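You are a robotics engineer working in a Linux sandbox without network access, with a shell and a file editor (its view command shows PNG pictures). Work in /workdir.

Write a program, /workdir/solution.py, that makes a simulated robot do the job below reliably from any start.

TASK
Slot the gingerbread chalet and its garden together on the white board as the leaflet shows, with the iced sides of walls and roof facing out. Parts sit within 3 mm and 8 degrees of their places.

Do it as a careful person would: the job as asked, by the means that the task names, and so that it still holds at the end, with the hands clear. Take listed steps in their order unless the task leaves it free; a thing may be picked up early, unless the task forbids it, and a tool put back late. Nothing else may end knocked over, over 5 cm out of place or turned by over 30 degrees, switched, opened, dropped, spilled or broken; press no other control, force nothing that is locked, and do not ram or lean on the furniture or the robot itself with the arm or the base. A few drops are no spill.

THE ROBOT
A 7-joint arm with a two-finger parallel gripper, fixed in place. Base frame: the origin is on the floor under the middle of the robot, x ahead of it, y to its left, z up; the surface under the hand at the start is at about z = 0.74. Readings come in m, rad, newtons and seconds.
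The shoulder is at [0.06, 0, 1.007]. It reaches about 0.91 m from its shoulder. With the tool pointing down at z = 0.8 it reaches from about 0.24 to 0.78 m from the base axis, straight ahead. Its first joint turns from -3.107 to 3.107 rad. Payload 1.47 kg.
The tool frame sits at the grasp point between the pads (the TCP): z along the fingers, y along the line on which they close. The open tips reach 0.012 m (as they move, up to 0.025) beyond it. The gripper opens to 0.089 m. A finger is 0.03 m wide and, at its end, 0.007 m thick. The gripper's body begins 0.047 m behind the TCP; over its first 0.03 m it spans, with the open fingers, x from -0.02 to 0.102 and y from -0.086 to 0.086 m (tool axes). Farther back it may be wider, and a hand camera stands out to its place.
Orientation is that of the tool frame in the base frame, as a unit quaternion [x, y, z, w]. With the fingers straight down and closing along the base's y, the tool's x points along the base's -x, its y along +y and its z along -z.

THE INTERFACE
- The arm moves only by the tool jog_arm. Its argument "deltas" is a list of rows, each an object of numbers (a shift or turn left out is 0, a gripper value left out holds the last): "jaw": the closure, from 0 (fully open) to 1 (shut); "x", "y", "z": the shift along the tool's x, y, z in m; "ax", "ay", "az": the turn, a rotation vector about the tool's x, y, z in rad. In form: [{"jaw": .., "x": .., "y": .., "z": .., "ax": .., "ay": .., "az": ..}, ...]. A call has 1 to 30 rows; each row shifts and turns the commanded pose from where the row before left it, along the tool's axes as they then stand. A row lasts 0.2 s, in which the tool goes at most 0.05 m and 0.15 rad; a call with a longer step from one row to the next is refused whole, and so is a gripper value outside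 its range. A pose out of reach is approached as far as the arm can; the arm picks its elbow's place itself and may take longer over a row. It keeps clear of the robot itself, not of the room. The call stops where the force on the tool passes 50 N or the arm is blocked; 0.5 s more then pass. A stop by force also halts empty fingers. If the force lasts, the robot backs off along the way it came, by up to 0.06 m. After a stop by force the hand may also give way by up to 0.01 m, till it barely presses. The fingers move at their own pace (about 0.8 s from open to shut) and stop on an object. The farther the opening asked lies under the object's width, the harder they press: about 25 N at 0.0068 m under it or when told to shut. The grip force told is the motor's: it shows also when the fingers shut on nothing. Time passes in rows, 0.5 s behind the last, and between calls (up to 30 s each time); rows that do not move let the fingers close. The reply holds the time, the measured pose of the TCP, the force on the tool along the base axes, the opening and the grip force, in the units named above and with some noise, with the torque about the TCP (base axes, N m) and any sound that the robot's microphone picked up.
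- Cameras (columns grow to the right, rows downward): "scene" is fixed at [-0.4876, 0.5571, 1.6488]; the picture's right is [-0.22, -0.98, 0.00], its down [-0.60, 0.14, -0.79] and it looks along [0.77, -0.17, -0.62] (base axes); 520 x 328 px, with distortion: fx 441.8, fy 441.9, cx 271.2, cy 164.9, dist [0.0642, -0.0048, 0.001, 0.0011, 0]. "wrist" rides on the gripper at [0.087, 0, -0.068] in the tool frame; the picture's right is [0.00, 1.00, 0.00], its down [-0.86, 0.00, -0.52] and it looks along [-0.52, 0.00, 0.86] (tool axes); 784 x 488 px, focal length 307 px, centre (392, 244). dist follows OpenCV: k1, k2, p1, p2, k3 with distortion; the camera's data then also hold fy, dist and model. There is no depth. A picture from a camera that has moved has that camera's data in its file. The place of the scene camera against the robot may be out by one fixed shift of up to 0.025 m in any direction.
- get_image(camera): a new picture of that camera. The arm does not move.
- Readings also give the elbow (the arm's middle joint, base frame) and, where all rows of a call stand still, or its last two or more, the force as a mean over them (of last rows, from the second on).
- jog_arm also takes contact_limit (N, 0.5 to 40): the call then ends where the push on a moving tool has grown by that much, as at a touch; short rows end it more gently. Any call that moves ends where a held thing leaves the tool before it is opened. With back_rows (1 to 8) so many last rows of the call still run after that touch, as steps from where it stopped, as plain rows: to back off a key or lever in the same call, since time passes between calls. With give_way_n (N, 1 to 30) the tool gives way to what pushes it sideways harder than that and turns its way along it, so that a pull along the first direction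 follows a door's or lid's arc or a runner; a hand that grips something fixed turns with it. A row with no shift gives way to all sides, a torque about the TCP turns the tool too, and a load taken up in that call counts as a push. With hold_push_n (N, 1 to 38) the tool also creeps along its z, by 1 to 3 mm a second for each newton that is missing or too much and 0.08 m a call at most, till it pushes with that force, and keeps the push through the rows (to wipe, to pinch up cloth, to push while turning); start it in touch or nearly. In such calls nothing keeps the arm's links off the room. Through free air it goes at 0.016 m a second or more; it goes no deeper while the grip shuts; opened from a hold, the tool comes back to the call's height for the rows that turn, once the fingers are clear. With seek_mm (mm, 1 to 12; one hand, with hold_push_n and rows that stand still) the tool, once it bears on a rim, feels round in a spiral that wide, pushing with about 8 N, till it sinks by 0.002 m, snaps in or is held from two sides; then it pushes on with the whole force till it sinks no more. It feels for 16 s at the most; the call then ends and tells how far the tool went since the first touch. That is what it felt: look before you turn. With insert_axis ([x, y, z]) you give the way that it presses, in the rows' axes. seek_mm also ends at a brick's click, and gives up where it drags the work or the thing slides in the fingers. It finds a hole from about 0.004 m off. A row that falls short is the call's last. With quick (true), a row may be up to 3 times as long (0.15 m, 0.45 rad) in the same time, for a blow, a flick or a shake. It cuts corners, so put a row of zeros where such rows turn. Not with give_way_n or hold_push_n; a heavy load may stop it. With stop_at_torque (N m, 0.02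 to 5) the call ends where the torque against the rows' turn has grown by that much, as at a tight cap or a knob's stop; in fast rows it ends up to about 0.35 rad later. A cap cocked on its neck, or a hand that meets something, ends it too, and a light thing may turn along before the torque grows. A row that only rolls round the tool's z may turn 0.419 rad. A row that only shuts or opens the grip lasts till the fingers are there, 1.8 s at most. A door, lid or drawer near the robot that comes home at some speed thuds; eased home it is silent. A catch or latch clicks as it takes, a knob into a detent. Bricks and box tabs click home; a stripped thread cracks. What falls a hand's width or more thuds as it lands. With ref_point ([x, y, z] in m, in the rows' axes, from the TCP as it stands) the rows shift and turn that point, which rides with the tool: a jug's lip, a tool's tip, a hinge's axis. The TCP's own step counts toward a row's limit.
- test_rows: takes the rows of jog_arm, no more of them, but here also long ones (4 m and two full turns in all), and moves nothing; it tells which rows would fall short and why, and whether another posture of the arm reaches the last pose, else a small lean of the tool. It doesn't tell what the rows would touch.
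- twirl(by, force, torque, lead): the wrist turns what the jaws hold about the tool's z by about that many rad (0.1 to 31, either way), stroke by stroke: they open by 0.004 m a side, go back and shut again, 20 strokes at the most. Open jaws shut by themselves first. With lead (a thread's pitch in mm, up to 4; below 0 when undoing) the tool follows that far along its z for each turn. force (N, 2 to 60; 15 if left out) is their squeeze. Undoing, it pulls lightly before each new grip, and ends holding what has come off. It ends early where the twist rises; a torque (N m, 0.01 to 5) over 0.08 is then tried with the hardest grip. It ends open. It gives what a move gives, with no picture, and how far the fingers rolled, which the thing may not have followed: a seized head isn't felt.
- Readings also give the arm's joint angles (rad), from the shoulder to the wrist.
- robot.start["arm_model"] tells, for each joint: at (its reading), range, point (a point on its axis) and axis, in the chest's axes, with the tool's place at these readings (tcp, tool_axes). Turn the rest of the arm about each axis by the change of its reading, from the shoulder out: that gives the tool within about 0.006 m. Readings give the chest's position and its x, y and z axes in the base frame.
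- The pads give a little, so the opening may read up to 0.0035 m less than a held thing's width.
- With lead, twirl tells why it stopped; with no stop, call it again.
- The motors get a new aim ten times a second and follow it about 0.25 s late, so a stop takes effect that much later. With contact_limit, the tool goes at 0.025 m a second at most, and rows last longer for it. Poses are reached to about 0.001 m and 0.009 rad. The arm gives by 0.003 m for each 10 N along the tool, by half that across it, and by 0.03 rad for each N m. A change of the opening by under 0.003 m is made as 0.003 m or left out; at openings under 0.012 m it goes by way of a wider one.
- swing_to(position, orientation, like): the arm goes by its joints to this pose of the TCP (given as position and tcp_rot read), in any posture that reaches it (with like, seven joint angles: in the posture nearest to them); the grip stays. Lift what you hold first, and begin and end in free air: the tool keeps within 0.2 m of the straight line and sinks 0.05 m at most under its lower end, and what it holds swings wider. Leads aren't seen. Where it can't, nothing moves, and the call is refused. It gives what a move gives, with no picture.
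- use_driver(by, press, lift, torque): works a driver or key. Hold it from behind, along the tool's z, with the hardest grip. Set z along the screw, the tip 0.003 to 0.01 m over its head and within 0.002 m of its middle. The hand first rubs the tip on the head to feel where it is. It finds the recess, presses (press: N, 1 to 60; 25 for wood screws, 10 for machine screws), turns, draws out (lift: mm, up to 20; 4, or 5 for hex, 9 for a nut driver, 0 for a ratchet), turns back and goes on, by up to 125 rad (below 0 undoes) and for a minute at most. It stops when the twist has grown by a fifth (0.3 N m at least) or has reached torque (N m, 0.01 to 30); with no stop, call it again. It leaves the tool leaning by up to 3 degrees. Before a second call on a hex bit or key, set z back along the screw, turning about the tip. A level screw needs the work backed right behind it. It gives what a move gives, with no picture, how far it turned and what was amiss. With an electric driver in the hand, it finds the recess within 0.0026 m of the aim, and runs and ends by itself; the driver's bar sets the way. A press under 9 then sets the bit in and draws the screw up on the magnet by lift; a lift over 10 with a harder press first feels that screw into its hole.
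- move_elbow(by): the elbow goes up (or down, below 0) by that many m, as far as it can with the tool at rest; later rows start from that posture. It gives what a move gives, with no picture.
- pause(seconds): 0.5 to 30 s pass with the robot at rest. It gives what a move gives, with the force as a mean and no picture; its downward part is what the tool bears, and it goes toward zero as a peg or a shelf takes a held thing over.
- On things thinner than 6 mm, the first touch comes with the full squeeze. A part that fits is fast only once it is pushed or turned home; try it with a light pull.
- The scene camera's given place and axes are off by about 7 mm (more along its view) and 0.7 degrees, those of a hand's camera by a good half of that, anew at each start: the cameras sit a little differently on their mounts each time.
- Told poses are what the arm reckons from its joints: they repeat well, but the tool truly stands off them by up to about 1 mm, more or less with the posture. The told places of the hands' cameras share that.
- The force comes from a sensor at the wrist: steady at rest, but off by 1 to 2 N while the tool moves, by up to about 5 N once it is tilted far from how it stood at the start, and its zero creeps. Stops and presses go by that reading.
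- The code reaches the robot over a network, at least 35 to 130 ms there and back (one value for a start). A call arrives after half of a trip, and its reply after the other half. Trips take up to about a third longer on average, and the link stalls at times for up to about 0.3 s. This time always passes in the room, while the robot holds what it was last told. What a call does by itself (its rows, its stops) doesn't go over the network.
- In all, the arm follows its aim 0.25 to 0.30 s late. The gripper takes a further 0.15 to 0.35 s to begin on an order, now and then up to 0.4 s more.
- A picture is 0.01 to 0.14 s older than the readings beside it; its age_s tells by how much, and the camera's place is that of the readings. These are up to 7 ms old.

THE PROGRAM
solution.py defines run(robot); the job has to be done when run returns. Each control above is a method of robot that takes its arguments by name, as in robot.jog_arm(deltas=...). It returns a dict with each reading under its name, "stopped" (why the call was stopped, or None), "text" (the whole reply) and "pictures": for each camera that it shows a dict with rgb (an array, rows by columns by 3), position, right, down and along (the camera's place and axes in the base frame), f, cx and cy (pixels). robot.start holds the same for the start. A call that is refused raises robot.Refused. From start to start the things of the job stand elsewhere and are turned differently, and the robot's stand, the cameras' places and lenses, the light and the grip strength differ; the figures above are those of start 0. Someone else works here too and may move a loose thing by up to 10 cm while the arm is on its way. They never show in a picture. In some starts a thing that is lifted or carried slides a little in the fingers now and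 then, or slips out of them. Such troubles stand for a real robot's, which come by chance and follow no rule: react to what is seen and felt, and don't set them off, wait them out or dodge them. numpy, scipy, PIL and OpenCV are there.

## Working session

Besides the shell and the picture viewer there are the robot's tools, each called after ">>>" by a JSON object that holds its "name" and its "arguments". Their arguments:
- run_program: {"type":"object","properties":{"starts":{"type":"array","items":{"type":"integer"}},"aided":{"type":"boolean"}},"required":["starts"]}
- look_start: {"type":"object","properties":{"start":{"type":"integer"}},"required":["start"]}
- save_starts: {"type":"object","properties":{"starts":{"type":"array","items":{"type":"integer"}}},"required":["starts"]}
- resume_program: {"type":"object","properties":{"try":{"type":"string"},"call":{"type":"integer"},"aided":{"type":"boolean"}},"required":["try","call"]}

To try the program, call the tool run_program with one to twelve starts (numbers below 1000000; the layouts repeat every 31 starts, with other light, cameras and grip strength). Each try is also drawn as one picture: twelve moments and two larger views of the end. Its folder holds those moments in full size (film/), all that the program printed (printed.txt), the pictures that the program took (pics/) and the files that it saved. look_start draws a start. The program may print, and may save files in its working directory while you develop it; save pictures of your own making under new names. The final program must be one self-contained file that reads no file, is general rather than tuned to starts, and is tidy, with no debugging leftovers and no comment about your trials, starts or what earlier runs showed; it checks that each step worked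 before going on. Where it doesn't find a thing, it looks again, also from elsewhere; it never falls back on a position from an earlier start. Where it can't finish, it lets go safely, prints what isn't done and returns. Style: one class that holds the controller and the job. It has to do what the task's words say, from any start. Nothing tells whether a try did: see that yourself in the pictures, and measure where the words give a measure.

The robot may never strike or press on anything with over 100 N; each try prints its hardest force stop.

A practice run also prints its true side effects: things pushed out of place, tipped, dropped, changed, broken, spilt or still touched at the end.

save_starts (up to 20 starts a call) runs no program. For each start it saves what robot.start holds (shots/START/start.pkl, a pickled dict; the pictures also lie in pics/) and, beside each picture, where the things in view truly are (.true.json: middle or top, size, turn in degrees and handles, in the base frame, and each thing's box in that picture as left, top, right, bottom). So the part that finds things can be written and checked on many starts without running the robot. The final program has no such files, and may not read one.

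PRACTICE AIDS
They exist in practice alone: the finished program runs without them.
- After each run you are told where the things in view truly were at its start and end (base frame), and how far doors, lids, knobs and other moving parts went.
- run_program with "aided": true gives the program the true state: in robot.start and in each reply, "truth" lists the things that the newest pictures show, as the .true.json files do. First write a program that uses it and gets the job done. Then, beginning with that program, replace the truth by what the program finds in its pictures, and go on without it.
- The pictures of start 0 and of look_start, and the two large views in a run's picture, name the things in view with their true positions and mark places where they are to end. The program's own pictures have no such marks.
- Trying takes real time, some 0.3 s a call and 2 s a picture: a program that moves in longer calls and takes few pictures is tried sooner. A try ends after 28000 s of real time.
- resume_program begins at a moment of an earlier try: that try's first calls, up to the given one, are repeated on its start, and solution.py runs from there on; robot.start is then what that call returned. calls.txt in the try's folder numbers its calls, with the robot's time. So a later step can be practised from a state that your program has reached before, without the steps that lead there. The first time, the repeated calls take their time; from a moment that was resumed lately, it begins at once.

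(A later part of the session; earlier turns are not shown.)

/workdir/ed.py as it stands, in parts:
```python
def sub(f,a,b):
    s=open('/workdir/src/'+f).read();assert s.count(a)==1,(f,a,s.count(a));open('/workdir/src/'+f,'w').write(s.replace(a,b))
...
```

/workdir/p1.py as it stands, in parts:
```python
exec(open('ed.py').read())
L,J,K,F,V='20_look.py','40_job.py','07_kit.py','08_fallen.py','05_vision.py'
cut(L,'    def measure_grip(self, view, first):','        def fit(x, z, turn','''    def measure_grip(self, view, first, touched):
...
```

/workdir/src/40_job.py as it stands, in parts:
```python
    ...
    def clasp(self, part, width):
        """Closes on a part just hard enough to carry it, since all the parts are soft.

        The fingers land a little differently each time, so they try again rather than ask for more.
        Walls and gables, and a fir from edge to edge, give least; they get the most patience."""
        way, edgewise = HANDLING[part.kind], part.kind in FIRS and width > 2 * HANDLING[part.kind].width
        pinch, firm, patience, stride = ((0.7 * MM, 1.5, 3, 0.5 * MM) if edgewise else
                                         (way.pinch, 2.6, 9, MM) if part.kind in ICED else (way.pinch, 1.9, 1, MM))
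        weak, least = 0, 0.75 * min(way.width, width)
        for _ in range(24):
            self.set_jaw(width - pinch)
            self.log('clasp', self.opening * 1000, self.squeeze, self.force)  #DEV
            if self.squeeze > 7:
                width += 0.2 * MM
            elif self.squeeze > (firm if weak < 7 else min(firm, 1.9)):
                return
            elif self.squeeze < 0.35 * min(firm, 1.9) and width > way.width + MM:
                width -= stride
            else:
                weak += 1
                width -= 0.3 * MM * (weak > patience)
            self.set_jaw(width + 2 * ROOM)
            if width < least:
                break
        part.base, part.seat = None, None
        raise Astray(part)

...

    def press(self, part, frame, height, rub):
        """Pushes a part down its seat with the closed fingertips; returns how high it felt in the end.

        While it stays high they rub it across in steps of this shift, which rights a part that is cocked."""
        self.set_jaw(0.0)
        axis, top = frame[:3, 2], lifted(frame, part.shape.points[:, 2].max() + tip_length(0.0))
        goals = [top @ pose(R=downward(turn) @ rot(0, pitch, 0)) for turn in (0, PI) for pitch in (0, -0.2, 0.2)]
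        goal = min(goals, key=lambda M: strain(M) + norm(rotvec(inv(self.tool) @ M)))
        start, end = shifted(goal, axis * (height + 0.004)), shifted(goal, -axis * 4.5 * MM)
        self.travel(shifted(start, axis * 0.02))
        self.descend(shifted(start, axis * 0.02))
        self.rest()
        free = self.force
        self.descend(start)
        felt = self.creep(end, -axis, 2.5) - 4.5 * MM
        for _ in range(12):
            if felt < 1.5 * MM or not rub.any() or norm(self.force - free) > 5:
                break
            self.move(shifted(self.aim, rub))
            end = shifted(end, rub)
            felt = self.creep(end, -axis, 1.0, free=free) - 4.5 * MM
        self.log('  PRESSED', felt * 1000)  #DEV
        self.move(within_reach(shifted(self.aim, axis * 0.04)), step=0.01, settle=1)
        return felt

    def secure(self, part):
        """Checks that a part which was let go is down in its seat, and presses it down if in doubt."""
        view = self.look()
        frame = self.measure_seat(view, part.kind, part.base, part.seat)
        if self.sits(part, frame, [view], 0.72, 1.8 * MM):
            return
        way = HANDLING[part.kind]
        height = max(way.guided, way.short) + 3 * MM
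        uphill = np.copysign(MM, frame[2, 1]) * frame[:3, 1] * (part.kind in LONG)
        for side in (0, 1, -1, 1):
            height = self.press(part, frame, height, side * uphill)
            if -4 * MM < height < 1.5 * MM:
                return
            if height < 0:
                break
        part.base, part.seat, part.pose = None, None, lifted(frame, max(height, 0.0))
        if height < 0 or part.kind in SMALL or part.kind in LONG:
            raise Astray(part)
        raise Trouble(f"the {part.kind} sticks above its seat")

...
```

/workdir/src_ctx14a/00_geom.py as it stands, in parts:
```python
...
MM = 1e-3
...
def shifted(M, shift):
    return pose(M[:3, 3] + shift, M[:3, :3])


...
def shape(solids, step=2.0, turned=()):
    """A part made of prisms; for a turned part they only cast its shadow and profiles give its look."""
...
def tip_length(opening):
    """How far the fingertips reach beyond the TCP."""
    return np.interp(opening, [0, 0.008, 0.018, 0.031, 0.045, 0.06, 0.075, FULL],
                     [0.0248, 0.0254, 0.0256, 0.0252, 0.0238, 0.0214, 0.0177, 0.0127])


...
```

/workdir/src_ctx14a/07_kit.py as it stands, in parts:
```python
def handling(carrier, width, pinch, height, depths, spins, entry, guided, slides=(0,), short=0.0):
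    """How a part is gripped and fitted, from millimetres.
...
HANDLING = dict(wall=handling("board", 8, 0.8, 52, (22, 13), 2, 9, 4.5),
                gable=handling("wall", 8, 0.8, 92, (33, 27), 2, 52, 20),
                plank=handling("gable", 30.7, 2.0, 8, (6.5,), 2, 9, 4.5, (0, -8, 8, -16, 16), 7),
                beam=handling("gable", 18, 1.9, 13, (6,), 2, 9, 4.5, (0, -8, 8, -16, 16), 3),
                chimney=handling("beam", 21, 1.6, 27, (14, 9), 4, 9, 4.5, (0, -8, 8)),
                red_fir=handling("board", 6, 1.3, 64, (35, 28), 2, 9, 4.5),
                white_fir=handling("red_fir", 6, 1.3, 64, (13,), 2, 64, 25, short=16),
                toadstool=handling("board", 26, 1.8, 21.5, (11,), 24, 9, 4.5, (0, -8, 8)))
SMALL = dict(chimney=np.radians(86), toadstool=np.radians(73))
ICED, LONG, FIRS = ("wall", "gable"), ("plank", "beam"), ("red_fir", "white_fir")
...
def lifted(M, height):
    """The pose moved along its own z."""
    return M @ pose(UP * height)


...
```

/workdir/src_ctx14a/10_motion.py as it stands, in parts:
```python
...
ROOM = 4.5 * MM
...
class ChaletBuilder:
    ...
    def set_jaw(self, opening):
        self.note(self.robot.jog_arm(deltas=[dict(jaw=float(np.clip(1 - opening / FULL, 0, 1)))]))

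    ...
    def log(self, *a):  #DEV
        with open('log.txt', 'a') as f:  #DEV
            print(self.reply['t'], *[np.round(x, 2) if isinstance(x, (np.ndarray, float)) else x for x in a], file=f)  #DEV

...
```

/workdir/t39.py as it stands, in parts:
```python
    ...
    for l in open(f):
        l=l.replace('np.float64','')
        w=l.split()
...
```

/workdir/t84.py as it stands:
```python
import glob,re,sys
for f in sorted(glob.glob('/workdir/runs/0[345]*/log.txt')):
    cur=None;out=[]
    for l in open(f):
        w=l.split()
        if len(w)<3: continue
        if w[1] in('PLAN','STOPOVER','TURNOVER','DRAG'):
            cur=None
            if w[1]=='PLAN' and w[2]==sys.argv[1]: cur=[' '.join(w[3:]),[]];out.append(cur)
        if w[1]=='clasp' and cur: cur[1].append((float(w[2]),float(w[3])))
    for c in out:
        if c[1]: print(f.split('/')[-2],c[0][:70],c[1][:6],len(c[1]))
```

```bash
cd /workdir && cat > t85.py <<'EOF'
import glob,re,sys,numpy as np,collections
rows=[]
for f in sorted(glob.glob('/workdir/runs/0[345]*/log.txt')):
    try: C=[(float(l.split()[1]),l.split()[3]) for l in open(f.replace('log.txt','calls.txt')) if l[0].isdigit()]
    except Exception as e: continue
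    T=np.array([c[0] for c in C]);kind=None;n=0
    for l in open(f):
        w=l.split()
        if len(w)<3: continue
        if w[1] in('PLAN','STOPOVER','TURNOVER','DRAG'): kind=w[2] if w[1]=='PLAN' else None;n=0
        if w[1]=='clasp' and kind:
            i=int(np.argmin(abs(T-float(w[0]))))
            if abs(T[i]-float(w[0]))<.11: rows.append((kind,n,float(w[2]),float(w[3]),round(T[i]-T[i-1],1),round(T[i-1]-T[i-2],1),C[i-1][1],f.split('/')[-2]))
            n+=1
for k in sys.argv[1:]:
    print(k)
    print(' first',sorted((r[4],r[2],r[3]) for r in rows if r[0]==k and r[1]==0)[:70])
    print(' later',collections.Counter(r[4] for r in rows if r[0]==k and r[1]>0),[(r[4],r[2],r[3]) for r in rows if r[0]==k and r[1]>0 and r[3]>7])
EOF
python3 t85.py chimney red_fir plank wall toadstool | sed 's/np.float64//g; s/[()]//g; s/, /,/g' | cut -c1-1100
```

```text
chimney
 first [1.0,19.6,0.1,1.1,20.0,10.3,1.2,19.5,0.0,1.2,19.5,16.2,1.2,19.6,13.9,1.2,19.6,15.0,1.2,19.6,16.6,1.2,19.6,17.1,1.2,19.6,18.1,1.2,19.7,1.1,1.2,20.0,0.4,1.2,20.0,1.7,1.2,20.0,8.3,1.2,20.0,11.9,1.2,20.1,10.8,1.2,20.3,2.2,1.2,20.3,2.5,1.2,20.3,3.0,1.2,20.3,3.0,1.2,20.3,3.3,1.2,20.4,2.1,1.2,20.4,2.3,1.2,20.4,3.2,1.2,20.5,2.8,1.2,20.5,2.8,1.3,18.8,24.2,1.3,19.6,15.1,1.3,20.0,10.5,1.3,20.4,2.3,1.3,20.5,2.2,1.3,20.5,3.3,1.4,19.2,24.3,1.4,19.7,17.4,1.4,20.3,2.8,1.4,20.4,1.9,1.4,20.9,2.5,1.6,17.6,21.1,1.9,20.8,0.0,1.9,24.5,0.0,2.0,20.4,3.1,2.0,26.0,1.3,2.0,27.6,1.4,2.0,27.9,0.8,2.0,28.8,0.6,2.0,29.2,0.2,2.0,29.2,0.2,2.1,18.4,23.1,2.1,22.0,0.1,2.1,26.0,1.7,2.1,27.2,1.0,2.1,28.4,0.0,2.1,28.4,0.2,2.2,20.0,0.6,2.2,20.4,3.1,2.2,25.2,1.6,2.2,26.9,1.2,2.2,28.1,1.2,2.3,21.6,1.8]
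 later Counter{1.2: 114,1.1: 21,1.3: 15,1.4: 14,1.0: 9,2.1: 2,1.6: 2,2.2: 1,0.9: 1,1.5: 1} [2.1,20.0,8.0,1.2,17.1,23.3,1.4,15.7,27.8,1.2,15.1,10.1]
red_fir
 first [0.9,5.9,4.9,1.0,5.1,27.1,1.0,5.3,5.3,1.0,5.4,5.6,1.0,5.6,5.1,1.0,5.6,5.6,1.0,5.6,5.9,1.0,6.0,4.7,1.0,6.0,5.3,1.1,5.6,5.0,1.1,5.6,5.3,1.1,6.0,3.3,1.1,6.0,4.6,1.1,6.1,4.1,1.1,6.1,5.2,1.2,5.2,26.9,1.2,5.3,5.3,1.2,5.3,27.2,1.2,5.3,27.3,1.2,5.4,4.4,1.2,5.4,5.1,1.2,5.4,5.5,1.2,5.4,5.6,1.2,5.5,4.9,1.2,5.6,4.2,1.2,5.6,4.8,1.2,5.6,5.0,1.2,5.6,5.0,1.2,5.6,5.1,1.2,5.6,5.4,1.2,5.6,5.8,1.2,5.7,4.6,1.2,5.7,5.0,1.2,5.7,5.0,1.2,5.8,6.1,1.2,5.9,4.1,1.2,5.9,4.2,1.2,5.9,4.3,1.2,5.9,4.6,1.2,5.9,5.2,1.2,5.9,5.4,1.2,5.9,5.6,1.2,5.9,5.8,1.2,5.9,6.0,1.2,5.9,6.3,1.2,6.0,2.6,1.2,6.0,2.8,1.2,6.0,3.0,1.2,6.0,3.2,1.2,6.0,3.2,1.2,6.0,3.6,1.2,6.0,3.6,1.2,6.0,3.6,1.2,6.0,3.7,1.2,6.0,3.7,1.2,6.0,3.8,1.2,6.0,3.9,1.2,6.0,4.2,1.2,6.0,4.3,1.2,6.0,4.4,1.2,6.0,4.6,1.2,6.0,4.6,1.2,6.0,4.7,1.2,6.0,4.9,1.2,6.0,5.0,1.2,6.0,5.1,1.2,6.0,5.2,1.2,6.0,5.5,1.2,6.0,5.6,1.2,6.1,3.7]
 later Counter{1.2: 16,1.3: 9,1.0: 3,1.4: 1,5.7: 1,1.7: 1,1.5: 1} []
plank
 first [1.0,29.9,3.6,1.0,30.0,5.6,1.0,30.1,2.8,1.0,30.1,3.7,1.1,29.5,5.7,1.1,29.9,4.6,1.1,30.0,3.9,1.1,30.0,4.8,1.1,30.0,5.0,1.1,30.1,2.7,1.1,30.1,3.0,1.1,30.1,3.7,1.1,30.4,2.7,1.1,30.4,2.9,1.1,30.4,3.2,1.1,30.4,3.3,1.2,29.7,5.4,1.2,29.9,2.9,1.2,29.9,2.9,1.2,29.9,3.2,1.2,29.9,3.2,1.2,29.9,3.2,1.2,29.9,3.4,1.2,29.9,3.4,1.2,29.9,3.4,1.2,29.9,3.5,1.2,29.9,3.6,1.2,29.9,3.6,1.2,29.9,3.7,1.2,29.9,3.7,1.2,29.9,3.9,1.2,29.9,4.0,1.2,29.9,4.3,1.2,29.9,4.3,1.2,29.9,6.0,1.2,29.9,6.1,1.2,29.9,6.7,1.2,30.0,2.6,1.2,30.0,3.2,1.2,30.0,3.4,1.2,30.0,3.4,1.2,30.0,3.5,1.2,30.0,3.5,1.2,30.0,3.7,1.2,30.0,3.8,1.2,30.0,3.8,1.2,30.0,3.9,1.2,30.0,4.0,1.2,30.0,4.2,1.2,30.0,4.4,1.2,30.0,5.4,1.2,30.0,5.4,1.2,30.0,5.6,1.2,30.0,5.6,1.2,30.0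,6.1,1.2,30.0,6.1,1.2,30.0,6.3,1.2,30.1,3.0,1.2,30.1,3.1,1.2,30.1,3.2,1.2,30.1,3.4,1.2,30.1,3.5,1.2,30.1,3.5,1.2,30.1,3.6,1.2,30.1,3.8,1.2,30.1,3.9,1.2,30.1,3.9,1.2,30.2,3.1,1.2,30.2,3.4,1.2,30.2,3.5]
 later Counter{1.2: 2,2.2: 1} [2.2,28.3,23.3]
wall
 first [0.9,7.9,1.4,1.0,7.9,0.6,1.0,7.9,1.2,1.0,7.9,1.8,1.0,8.0,1.5,1.0,8.1,2.7,1.1,7.9,1.0,1.1,7.9,1.9,1.1,7.9,2.7,1.1,8.0,2.9,1.1,8.1,2.9,1.2,7.6,14.7,1.2,7.7,3.5,1.2,7.9,0.1,1.2,7.9,0.7,1.2,7.9,0.8,1.2,7.9,1.2,1.2,7.9,1.3,1.2,7.9,1.4,1.2,7.9,1.5,1.2,7.9,1.8,1.2,7.9,2.0,1.2,7.9,2.0,1.2,7.9,2.9,1.2,8.0,0.8,1.2,8.0,0.9,1.2,8.0,1.2,1.2,8.0,1.6,1.2,8.0,1.6,1.2,8.0,1.9,1.2,8.0,2.1,1.2,8.0,2.1,1.2,8.0,2.4,1.2,8.0,2.4,1.2,8.0,3.1,1.2,8.0,3.2,1.2,8.1,0.5,1.2,8.1,0.7,1.2,8.1,0.9,1.2,8.1,1.1,1.2,8.1,1.3,1.2,8.1,1.4,1.2,8.1,1.6,1.2,8.1,1.8,1.2,8.1,1.9,1.2,8.1,1.9,1.2,8.1,2.0,1.2,8.1,2.2,1.2,8.1,2.3,1.2,8.1,2.3,1.2,8.1,3.4,1.2,8.2,0.8,1.2,8.2,1.3,1.2,8.2,1.3,1.2,8.2,1.6,1.2,8.2,2.8,1.3,7.9,0.2,1.3,7.9,1.9,1.3,7.9,2.0,1.3,8.0,0.1,1.3,8.0,0.2,1.3,8.0,1.0,1.3,8.1,1.2,1.3,8.1,2.5,1.3,8.2,2.0,1.3,8.2,2.1,1.4,8.2,2.3,1.5,8.0,1.7,1.6,7.9,1.5,1.6,8.1,1.7]
 later Counter{1.2: 156,1.3: 34,1.1: 22,1.4: 18,1.0: 8,1.5: 4,0.9: 2,1.6: 1} []
toadstool
 first [1.0,25.2,3.1,1.0,25.3,3.1,1.1,25.2,2.0,1.1,25.2,2.3,1.1,25.2,2.3,1.1,25.2,2.4,1.1,25.2,2.5,1.2,24.8,2.1,1.2,24.8,2.3,1.2,24.8,2.5,1.2,25.2,1.8,1.2,25.2,1.9,1.2,25.2,2.0,1.2,25.2,2.0,1.2,25.2,2.0,1.2,25.2,2.1,1.2,25.2,2.2,1.2,25.2,2.2,1.2,25.2,2.3,1.2,25.2,2.3,1.2,25.2,2.4,1.2,25.2,2.6,1.2,25.2,2.6,1.2,25.2,2.6,1.2,25.2,2.6,1.2,25.2,2.7,1.2,25.2,2.8,1.2,25.2,2.8,1.2,25.2,2.9,1.2,25.2,3.0,1.2,25.2,3.1,1.2,25.2,3.1,1.2,25.2,3.1,1.2,25.3,1.5,1.2,25.3,1.7,1.2,25.3,2.3,1.2,25.5,3.3,1.3,25.2,1.9,1.3,25.2,2.0,1.3,25.2,3.4,1.3,25.6,2.1,1.4,25.2,2.7,1.5,25.2,1.6,1.5,25.2,1.9,1.5,25.2,2.4,1.6,25.2,2.1,1.6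,25.5,2.7,2.1,28.4,2.0]
 later Counter{1.2: 7,2.1: 1,1.1: 1,1.3: 1,1.5: 1} []
```

```bash
cd /workdir && cp -r src src_ctx15_before && cat ed.py && python3 - <<'EOF'
exec(open('/workdir/ed.py').read())
sub('40_job.py','''        The fingers land a little differently each time, so they try again rather than ask for more.
        Walls and gables, and a fir from edge to edge, give least; they get the most patience."""
        way, edgewise = HANDLING[part.kind], part.kind in FIRS and width > 2 * HANDLING[part.kind].width
        pinch, firm, patience, stride = ((0.7 * MM, 1.5, 3, 0.5 * MM) if edgewise else
                                         (way.pinch, 2.6, 9, MM) if part.kind in ICED else (way.pinch, 1.9, 1, MM))
        weak, least = 0, 0.75 * min(way.width, width)
        for _ in range(24):
''','''        Fingers that are held up well short of the opening asked press hard, so they first only line the part up.
        They land a little differently each time, so they then try again, or make do, rather than ask for more."""
        way, edgewise = HANDLING[part.kind], part.kind in FIRS and width > 2 * HANDLING[part.kind].width
        pinch, firm, fair, patience = ((0.7 * MM, 1.5, 1.3, 3) if edgewise else
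                                       (way.pinch, 2.6, 1.9, 9) if part.kind in ICED else (way.pinch, 1.9, 1.3, 4))
        weak, least = 0, 0.75 * min(way.width, width)
        self.set_jaw(width - 0.3 * MM)
        self.set_jaw(width + 2 * ROOM)
        for _ in range(32):
''')
sub('40_job.py','''(firm if weak < 7 else min(firm, 1.9)):
                return
            elif self.squeeze < 0.35 * min(firm, 1.9) and width > way.width + MM:
                width -= stride
''','''(firm if weak < patience else fair):
                return
            elif self.squeeze < 0.55 and width > way.width + MM:
                width -= 0.5 * MM
''')
sub('07_kit.py','handling("gable", 18, 1.9,','handling("gable", 18, 1.7,')
sub('07_kit.py','handling("beam", 21, 1.6,','handling("beam", 21, 1.15,')
sub('07_kit.py','handling("board", 6, 1.3,','handling("board", 6, 1.05,')
sub('07_kit.py','handling("red_fir", 6, 1.3,','handling("red_fir", 6, 1.05,')
sub('07_kit.py','handling("board", 26, 1.8,','handling("board", 26, 1.6,')
sub('40_job.py','''    def press(self, part, frame, height, rub):
''','''    def press(self, part, frame, rub=None):
''')
sub('40_job.py','''        self.set_jaw(0.0)
        axis, top = frame[:3, 2], lifted(frame, part.shape.points[:, 2].max() + tip_length(0.0))
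''','''        self.set_jaw(0.0)
        way, axis = HANDLING[part.kind], frame[:3, 2]
        top = lifted(frame, part.shape.points[:, 2].max() + tip_length(0.0))
''')
sub('40_job.py','shifted(goal, axis * (height + 0.004)), shifted(goal, -axis * 4.5 * MM)','shifted(goal, axis * (max(way.guided, way.short) + 7 * MM)), shifted(goal, -axis * 4.5 * MM)')
sub('40_job.py','if felt < 1.5 * MM or not rub.any() or norm','if felt < 1.5 * MM or rub is None or norm')
sub('40_job.py','''presses it down if in doubt."""
''','''presses it down if in doubt.

        Off its middle a plank may merely tip under the fingers, so only a press on the middle counts."""
''')
sub('40_job.py','''        way = HANDLING[part.kind]
        height = max(way.guided, way.short) + 3 * MM
        uphill = np.copysign(MM, frame[2, 1]) * frame[:3, 1] * (part.kind in LONG)
        for side in (0, 1, -1, 1):
            height = self.press(part, frame, height, side * uphill)
            if -4 * MM < height < 1.5 * MM:
                return
            if height < 0:
                break
''','''        height, uphill = self.press(part, frame), np.copysign(MM, frame[2, 1]) * frame[:3, 1]
        for side in (1, -1, 1):
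            if height < 1.5 * MM:
                break
            if part.kind in LONG:
                self.press(part, frame, side * uphill)
            height = self.press(part, frame)
        if -4 * MM < height < 1.5 * MM:
            return
''')
EOF
grep -n 'self.press(' src/*.py; ./build.sh; grep -h PRESSED runs/0[345]*/log.txt | awk '{print $3}' | sort -n | tr '\n' ' '
```

```text
def sub(f,a,b):
    s=open('/workdir/src/'+f).read();assert s.count(a)==1,(f,a,s.count(a));open('/workdir/src/'+f,'w').write(s.replace(a,b))
def cut(f,a,b,new):
    s=open('/workdir/src/'+f).read();assert s.count(a)==1,(f,a,s.count(a));i=s.index(a);j=s.index(b,i) if b else len(s);open('/workdir/src/'+f,'w').write(s[:i]+new+s[j:])
src/40_job.py:154:        height, uphill = self.press(part, frame), np.copysign(MM, frame[2, 1]) * frame[:3, 1]
src/40_job.py:159:                self.press(part, frame, side * uphill)
src/40_job.py:160:            height = self.press(part, frame)
2292 solution.py
-5.22 -4.79 -4.76 -4.7 -4.38 -4.32 -3.45 -3.24 -2.94 -2.83 -2.71 -2.41 -1.71 -1.6 -1.11 -1.1 -0.92 -0.88 -0.56 1.48 3.15 3.35 3.35 5.21 5.22 5.31 5.53 5.62 5.73 6.22 
```

>>> {"name": "run_program", "arguments": {"starts": [366,364,335,212], "aided": true}}

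```text
start 366: the program ran to its end; ended at 2300 s after 1543 calls; force stops 0; side effects: none; picture: runs/057_start366/film.png
truly, at the start (base frame, m): gingerbread board middle [0.287, 0.383, 0.748], turned 140.0 degrees; gingerbread side wall middle [0.047, 0.501, 0.783], turned -43.0 degrees; gingerbread gable middle [0.108, 0.567, 0.798], turned -43.0 degrees; gingerbread side wall middle [0.078, 0.534, 0.783], turned -43.0 degrees; gingerbread gable middle [0.139, 0.6, 0.798], turned -43.0 degrees; gingerbread roof plank middle [0.428, 0.129, 0.744], turned 32.0 degrees; gingerbread roof plank middle [0.461, 0.193, 0.744], turned 39.0 degrees; gingerbread roof plank middle [0.49, 0.266, 0.744], turned 49.0 degrees; gingerbread roof plank middle [0.533, 0.314, 0.744], turned 37.0 degrees; sugar ridge beam middle [0.617, 0.389, 0.746], turned -66.0 degrees; red-dotted fir half middle [0.329, 0.673, 0.789], turned -49.0 degrees; white-dotted fir half middle [0.376, 0.62, 0.784], turned -49.0 degrees; red-dotted fir half middle [0.422, 0.568, 0.789], turned -49.0 degrees; white-dotted fir half middle [0.468, 0.515, 0.784], turned -49.0 degrees; gingerbread chimney middle [0.36, 0.72, 0.75], turned 43.0 degrees; marzipan toadstool middle [0.463, 0.388, 0.759], turned 91.0 degrees
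truly, at the end (base frame, m): gingerbread board middle [0.287, 0.383, 0.748], turned 140.0 degrees; gingerbread side wall middle [0.236, 0.394, 0.777], turned -130.0 degrees; gingerbread gable middle [0.298, 0.396, 0.802], turned 140.0 degrees; gingerbread gable middle [0.244, 0.332, 0.802], turned -40.0 degrees; gingerbread roof plank middle [0.292, 0.347, 0.834], turned -40.0 degrees; gingerbread roof plank middle [0.251, 0.382, 0.834], turned -40.0 degrees; gingerbread roof plank middle [0.314, 0.329, 0.819], turned 140.0 degrees; gingerbread roof plank middle [0.229, 0.4, 0.819], turned -40.0 degrees; sugar ridge beam middle [0.271, 0.364, 0.845], turned -40.0 degrees; red-dotted fir half middle [0.253, 0.493, 0.783], turned 140.0 degrees; white-dotted fir half middle [0.253, 0.493, 0.788], turned -130.0 degrees; red-dotted fir half middle [0.401, 0.368, 0.783], turned 140.0 degrees; white-dotted fir half middle [0.401, 0.368, 0.788], turned -130.0 degrees; gingerbread chimney middle [0.272, 0.364, 0.862], turned -130.0 degrees; marzipan toadstool middle [0.306, 0.461, 0.766], turned 137.0 degrees; wall holder middle [0.093, 0.55, 0.751], turned -43.0 degrees
done

start 364: the program ran to its end; ended at 1226 s after 1046 calls; force stops 0; side effects: none; picture: runs/057_start364/film.png
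truly, at the start (base frame, m): gingerbread board middle [0.461, 0.373, 0.748], turned -46.0 degrees; gingerbread side wall middle [0.216, 0.475, 0.783], turned -49.0 degrees; gingerbread gable middle [0.284, 0.534, 0.798], turned -49.0 degrees; gingerbread side wall middle [0.25, 0.504, 0.783], turned -49.0 degrees; gingerbread gable middle [0.318, 0.564, 0.798], turned -49.0 degrees; gingerbread roof plank middle [0.598, -0.003, 0.744], turned -143.0 degrees; gingerbread roof plank middle [0.542, 0.15, 0.744], turned 40.0 degrees; gingerbread roof plank middle [0.622, 0.171, 0.744], turned 31.0 degrees; gingerbread roof plank middle [0.683, 0.255, 0.744], turned 40.0 degrees; sugar ridge beam middle [0.77, 0.306, 0.746], turned 79.0 degrees; red-dotted fir half middle [0.419, 0.638, 0.789], turned -45.0 degrees; white-dotted fir half middle [0.468, 0.588, 0.784], turned -45.0 degrees; red-dotted fir half middle [0.518, 0.539, 0.789], turned -45.0 degrees; white-dotted fir half middle [0.567, 0.489, 0.784], turned -45.0 degrees; gingerbread chimney middle [0.443, 0.689, 0.759], turned 62.0 degrees; marzipan toadstool middle [0.382, 0.607, 0.759], turned 85.0 degrees
truly, at the end (base frame, m): gingerbread board middle [0.461, 0.373, 0.748], turned -46.0 degrees; gingerbread side wall middle [0.511, 0.357, 0.777], turned 44.0 degrees; gingerbread gable middle [0.509, 0.42, 0.802], turned 134.0 degrees; gingerbread side wall middle [0.448, 0.423, 0.777], turned -136.0 degrees; gingerbread gable middle [0.449, 0.361, 0.802], turned -46.0 degrees; gingerbread roof plank middle [0.498, 0.371, 0.834], turned 134.0 degrees; gingerbread roof plank middle [0.518, 0.35, 0.819], turned 134.0 degrees; gingerbread roof plank middle [0.461, 0.41, 0.834], turned 134.0 degrees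; gingerbread roof plank middle [0.441, 0.431, 0.819], turned 134.0 degrees; sugar ridge beam middle [0.479, 0.391, 0.845], turned 134.0 degrees; red-dotted fir half middle [0.483, 0.26, 0.783], turned -46.0 degrees; white-dotted fir half middle [0.483, 0.26, 0.788], turned -136.0 degrees; red-dotted fir half middle [0.349, 0.4, 0.783], turned -47.0 degrees; white-dotted fir half middle [0.35, 0.4, 0.788], turned -137.0 degrees; gingerbread chimney middle [0.48, 0.391, 0.862], turned -46.0 degrees; marzipan toadstool middle [0.434, 0.297, 0.766], turned 100.0 degrees
done

start 335: the program ran to its end; ended at 1431 s after 1142 calls; force stops 0; side effects: none; picture: runs/057_start335/film.png
truly, at the start (base frame, m): gingerbread board middle [0.287, 0.383, 0.748], turned 140.0 degrees; gingerbread side wall middle [0.047, 0.501, 0.783], turned -43.0 degrees; gingerbread gable middle [0.108, 0.567, 0.798], turned -43.0 degrees; gingerbread side wall middle [0.078, 0.534, 0.783], turned -43.0 degrees; gingerbread gable middle [0.139, 0.6, 0.798], turned -43.0 degrees; gingerbread roof plank middle [0.428, 0.129, 0.744], turned 32.0 degrees; gingerbread roof plank middle [0.461, 0.193, 0.744], turned 39.0 degrees; gingerbread roof plank middle [0.49, 0.266, 0.744], turned 49.0 degrees; gingerbread roof plank middle [0.533, 0.314, 0.744], turned 37.0 degrees; sugar ridge beam middle [0.617, 0.389, 0.746], turned -66.0 degrees; red-dotted fir half middle [0.329, 0.673, 0.789], turned -49.0 degrees; white-dotted fir half middle [0.376, 0.62, 0.784], turned -49.0 degrees; red-dotted fir half middle [0.422, 0.568, 0.789], turned -49.0 degrees; white-dotted fir half middle [0.468, 0.515, 0.784], turned -49.0 degrees; gingerbread chimney middle [0.36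, 0.72, 0.75], turned 43.0 degrees; marzipan toadstool middle [0.463, 0.388, 0.759], turned 91.0 degrees
truly, at the end (base frame, m): gingerbread board middle [0.287, 0.383, 0.748], turned 140.0 degrees; gingerbread side wall middle [0.236, 0.394, 0.777], turned -130.0 degrees; gingerbread gable middle [0.298, 0.396, 0.802], turned 140.0 degrees; gingerbread side wall middle [0.306, 0.335, 0.777], turned 50.0 degrees; gingerbread gable middle [0.244, 0.332, 0.802], turned -40.0 degrees; gingerbread roof plank middle [0.228, 0.4, 0.819], turned -40.0 degrees; gingerbread roof plank middle [0.292, 0.347, 0.834], turned -40.0 degrees; gingerbread roof plank middle [0.251, 0.382, 0.834], turned -40.0 degrees; gingerbread roof plank middle [0.314, 0.328, 0.819], turned -40.0 degrees; sugar ridge beam middle [0.272, 0.365, 0.845], turned -40.0 degrees; red-dotted fir half middle [0.252, 0.493, 0.783], turned 140.0 degrees; white-dotted fir half middle [0.252, 0.493, 0.788], turned -131.0 degrees; red-dotted fir half middle [0.401, 0.368, 0.783], turned 140.0 degrees; white-dotted fir half middle [0.4, 0.368, 0.788], turned -131.0 degrees; gingerbread chimney middle [0.272, 0.365, 0.862], turned 50.0 degrees; marzipan toadstool middle [0.306, 0.462, 0.766], turned 49.0 degrees
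done

start 212: the program ran to its end; ended at 1764 s after 1283 calls; force stops 0; side effects: none; picture: runs/057_start212/film.png
truly, at the start (base frame, m): gingerbread board middle [0.396, 0.257, 0.748], turned -129.0 degrees; gingerbread side wall middle [0.201, 0.346, 0.783], turned -39.0 degrees; gingerbread gable middle [0.257, 0.416, 0.798], turned -39.0 degrees; gingerbread side wall middle [0.229, 0.381, 0.783], turned -39.0 degrees; gingerbread gable middle [0.285, 0.452, 0.798], turned -39.0 degrees; gingerbread roof plank middle [0.456, 0.039, 0.744], turned 46.0 degrees; gingerbread roof plank middle [0.55, 0.058, 0.744], turned 41.0 degrees; gingerbread roof plank middle [0.62, 0.082, 0.744], turned 44.0 degrees; gingerbread roof plank middle [0.74, 0.218, 0.744], turned 172.0 degrees; sugar ridge beam middle [0.663, 0.116, 0.746], turned -144.0 degrees; red-dotted fir half middle [0.379, 0.548, 0.789], turned -40.0 degrees; white-dotted fir half middle [0.433, 0.503, 0.784], turned -40.0 degrees; red-dotted fir half middle [0.486, 0.458, 0.789], turned -40.0 degrees; white-dotted fir half middle [0.54, 0.413, 0.784], turned -40.0 degrees; gingerbread chimney middle [0.602, 0.102, 0.767], turned 162.0 degrees; marzipan toadstool middle [0.614, 0.181, 0.759], turned -101.0 degrees
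truly, at the end (base frame, m): gingerbread board middle [0.396, 0.257, 0.748], turned -129.0 degrees; gingerbread side wall middle [0.444, 0.276, 0.777], turned 141.0 degrees; gingerbread gable middle [0.448, 0.215, 0.802], turned 51.0 degrees; gingerbread side wall middle [0.386, 0.205, 0.777], turned -39.0 degrees; gingerbread gable middle [0.383, 0.268, 0.802], turned -129.0 degrees; gingerbread roof plank middle [0.432, 0.262, 0.834], turned -129.0 degrees; gingerbread roof plank middle [0.45, 0.284, 0.819], turned -129.0 degrees; gingerbread roof plank middle [0.398, 0.22, 0.834], turned -129.0 degrees; gingerbread roof plank middle [0.38, 0.198, 0.819], turned -129.0 degrees; sugar ridge beam middle [0.416, 0.241, 0.845], turned 51.0 degrees; red-dotted fir half middle [0.409, 0.371, 0.783], turned 51.0 degrees; white-dotted fir half middle [0.286, 0.221, 0.788], turned -39.0 degrees; red-dotted fir half middle [0.286, 0.221, 0.783], turned -129.0 degrees; white-dotted fir half middle [0.409, 0.371, 0.788], turned -39.0 degrees; gingerbread chimney middle [0.416, 0.241, 0.862], turned -39.0 degrees; marzipan toadstool middle [0.317, 0.275, 0.766], turned -19.0 degrees
the red_fir slipped out of the fingers
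the red_fir slipped out of the fingers
done
```

```bash
cd /workdir; python3 t83.py '/workdir/runs/057*/log.txt' | cut -c1-200; for k in chimney red_fir toadstool beam; do sed 's#0\[345\]\*#057*#' t84.py > t84b.py; python3 t84b.py $k | cut -c1-200; done; for s in 366 335 212; do grep -E 'PLAN|TROUBLE|STOPOVER|DRAG|PRESSED|TURNOVER' runs/057_start$s/log.txt | cut -c1-60 | tr '\n' ';' | sed 's/\[[^;]*//g'; echo; done
```

```text
wall 8 first [0.  0.3 0.7 1.1 1.5] tries [5. 5. 5.] >7: 0 first>7: 0 top [3.3 3.5 3.6 3.9 4. ] final [2.9 3.4 4. ]
     7.6:6x3.4 8.0:28x0.3
gable 8 first [0.4 0.8 1.  1.2 1.4] tries [5. 5. 5.] >7: 0 first>7: 0 top [3.4 3.6 3.7 4.  4. ] final [3.2 3.5 4. ]
     7.6:6x3.5 8.0:32x0.2
plank 16 first [3.6 4.  5.2 5.4 5.8] tries [1. 1. 1.] >7: 0 first>7: 0 top [5.4 5.4 5.6 5.7 5.9] final [3.6 5.2 5.8]
     29.6:5x5.4 30.0:8x5.1 30.4:3x4.0
beam 4 first [4.6 4.8 4.8 5.  5.1] tries [1. 1. 1.] >7: 0 first>7: 0 top [4.6 4.8 4.9 5.1] final [4.6 4.8 5.1]
     18.0:4x4.8
chimney 7 first [1.4 1.6 1.7 2.  2.2] tries [2.  5.4 6. ] >7: 0 first>7: 0 top [2.2 2.2 2.4 2.4 2.5] final [2.1 2.2 2.5]
     20.4:15x1.6 20.8:5x2.1
red_fir 9 first [2.2 3.5 5.1 5.4 5.6] tries [1. 1. 1.] >7: 0 first>7: 0 top [5.1 5.2 5.4 5.4 5.8] final [2.2 5.1 5.6]
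     5.6:3x5.2 6.0:6x4.1
white_fir 8 first [4.2 4.5 4.8 5.1 5.3] tries [1. 1. 1.] >7: 0 first>7: 0 top [4.8 4.9 5.1 5.2 5.4] final [4.2 4.8 5.3]
     5.6:6x4.8
toadstool 4 first [2.3 2.4 2.4 2.5 2.7] tries [1. 1. 1.] >7: 0 first>7: 0 top [2.3 2.4 2.4 2.7] final [2.3 2.4 2.7]
     
057_start212 0.0 0.0 [ 0. 0. 0.04 3.14 -0. 0. ] wall_rack [(20.4, 1.7), (20.4, 0.7), (20.4, 1.9), (20.9, 1.0), (20.4, 1.2), (20.4, 2.4)] 6
057_start212 0.0 0.0 [ 0. -0. 0.04 2.22 -2.22 -0. ] board [(20.4, 1.6), (20.4, 2.4)] 2
057_start335 7.91 0.0 [ 0.01 -0. 0.04 0. -2.62 -0. ] wall_rack [(20.8, 2.1)] 1
057_start335 0.0 0.0 [ 0. -0. 0.04 2.22 2.22 -0. ] board [(20.3, 1.4), (20.3, 0.4), (20.3, 1.8), (20.3, 0.9), (20.3, 2.1)] 5
057_start364 2.47 0.0 [-0.01 0. 0.04 3.09 -0. 0.55] board [(20.7, 1.8), (20.7, 2.5)] 2
057_start366 7.91 0.0 [ 0.01 -0. 0.04 0. -2.62 -0. ] wall_rack [(20.7, 2.2)] 1
057_start366 0.0 0.0 [-0. 0. 0.04 -3.14 0. 0. ] board [(20.4, 1.5), (20.4, 0.6), (20.4, 2.2)] 3
057_start212 0.0 0.0 [ 0. 0. 0.05 3.14 -0. 0. ] board [(6.0, 3.5)] 1
057_start212 0.3 0.0 [-0. 0. 0.06 0. 3.14 0. ] board [(5.6, 5.2)] 1
057_start212 0.59 0.0 [-0. -0. 0.06 -3.14 0. -0. ] board [(5.6, 5.1)] 1
057_start335 0.0 0.0 [-0. 0. 0.05 0. 3.14 0. ] board [(6.0, 2.4)] 1
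057_start335 1.36 0.0 [ 0.02 0. 0.05 -3.09 0. 0.55] board [(6.0, 4.7)] 1
057_start364 0.78 0.0 [0. 0. 0.05 0. 3.14 0. ] board [(5.9, 5.8)] 1
057_start364 2.59 0.0 [ 0.02 0. 0.05 -3.09 0. 0.55] board [(5.9, 5.4)] 1
057_start366 0.0 0.0 [0. 0. 0.05 0. 3.14 0. ] board [(5.9, 2.1)] 1
057_start366 1.34 0.0 [ 0.02 0. 0.05 3.09 -0. -0.55] board [(5.6, 5.4)] 1
057_start212 0.81 0.0 [-0. 0. 0.04 -2.83 -1.17 0.25] board [(25.2, 2.4)] 1
057_start335 0.81 0.0 [-0. 0. 0.04 -2.4 -1.84 0.21] board [(25.2, 2.4)] 1
057_start364 4.21 0.0 [-0. 0. 0.04 0.39 -2.94 -0.03] board [(25.7, 2.7)] 1
057_start366 0.8 0.0 [-0. 0. 0.04 3.08 -0.41 -0.27] board [(24.9, 2.3)] 1
057_start212 1.5 0.0 [ 0. 0. 0.03 3.14 -0. -0. ] board [(18.1, 4.8)] 1
057_start335 1.81 0.0 [ 0. 0. 0.03 -3.14 0. -0. ] board [(17.9, 4.6)] 1
057_start364 3.14 0.0 [-0. 0. 0.04 -0. 2.79 -0. ] board [(17.9, 5.1)] 1
057_start366 1.81 0.0 [ 0. -0. 0.03 3.14 -0. 0. ] board [(17.9, 4.9)] 1
209.2 PLAN wall 0.12 0.0 ;271.4 PLAN wall 0.58 0.0 ;336.3 PLAN gable 0.0 0.0 ;433.6 PLAN gable 0.1 0.0 ;527.5 PLAN plank -0.0 0.0 ;589.0 PLAN plank 0.0 0.0 ;651.8 DRAG ;712.5 DRAG ;801.1 DRAG ;887.8 DRAG ;976.3 DRAG ;1060.2 DRAG ;1140.1 PLAN plank 3.17 6.0 ;1215.3 DRAG ;1270.6 DRAG ;1354.3 DRAG ;1435.1 DRAG ;1517.7 PLAN plank 3.17 6.0 ;1598.7 PLAN beam 1.81 0.0 ;1652.6 TURNOVER None;1652.6 STOPOVER (np.float64(3.814832420393962), 0.0, np.floa;1746.2 PLAN chimney 7.91 0.0 ;1833.2 PLAN chimney 0.0 0.0 ;1905.1 PLAN red_fir 0.0 0.0 ;1984.8   PRESSED -2.39;1986.3 PLAN red_fir 1.34 0.0 ;2044.0 PLAN white_fir 2.05 14.0 ;2132.1 PLAN white_fir 2.37 14.0 ;2223.3 PLAN toadstool 0.8 0.0 ;
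118.5 PLAN wall 0.11 0.0 ;190.1 PLAN wall 0.58 0.0 ;253.2 PLAN gable 0.0 0.0 ;352.9 PLAN gable 0.09 0.0 ;463.0 PLAN plank -0.0 0.0 ;520.5 PLAN plank -0.0 0.0 ;603.1 PLAN plank 3.17 6.0 ;662.7 PLAN plank 3.17 6.0 ;719.3 PLAN beam 1.81 0.0 ;770.6 TURNOVER None;770.6 STOPOVER (np.float64(2.82794899437574), np.float64(0.2;875.0 PLAN chimney 7.91 0.0 ;964.0 PLAN chimney 0.0 0.0 ;1041.3 PLAN red_fir 0.0 0.0 ;1098.7 PLAN red_fir 1.36 0.0 ;1159.0 PLAN white_fir 2.05 14.0 ;1254.9 PLAN white_fir 2.38 14.0 ;1351.3 PLAN toadstool 0.81 0.0 ;
140.4 PLAN wall 0.0 0.0 ;196.7 PLAN wall 0.3 0.0 ;266.4 PLAN gable 0.0 0.0 ;368.6 PLAN gable 0.03 0.0 ;504.1 PLAN plank 0.09 0.0 ;590.3 PLAN plank 1.26 0.0 ;668.6 PLAN plank 3.39 6.0 ;741.5 PLAN chimney 0.0 0.0 ;833.9 PLAN plank 4.08 6.0 ;917.7 PLAN beam 1.5 0.0 ;969.8 PLAN chimney 0.0 0.0 ;1034.5 PLAN red_fir 0.0 0.0 ;1067.3 TROUBLE the red_fir slipped out of the fingers;1086.1 PLAN red_fir 0.3 0.0 ;1137.6 TROUBLE the red_fir slipped out of the fingers;1157.4 TURNOVER None;1157.4 STOPOVER (np.float64(11.538851818125114), 0.0, np.flo;1280.7 TURNOVER None;1280.7 STOPOVER (np.float64(1.121799534249649), 0.0, 0.039, ;1390.6 PLAN red_fir 0.59 0.0 ;1494.5 PLAN white_fir 2.05 14.0 ;1591.6 PLAN white_fir 2.09 15.0 ;1680.5 PLAN toadstool 0.81 0.0 ;
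```

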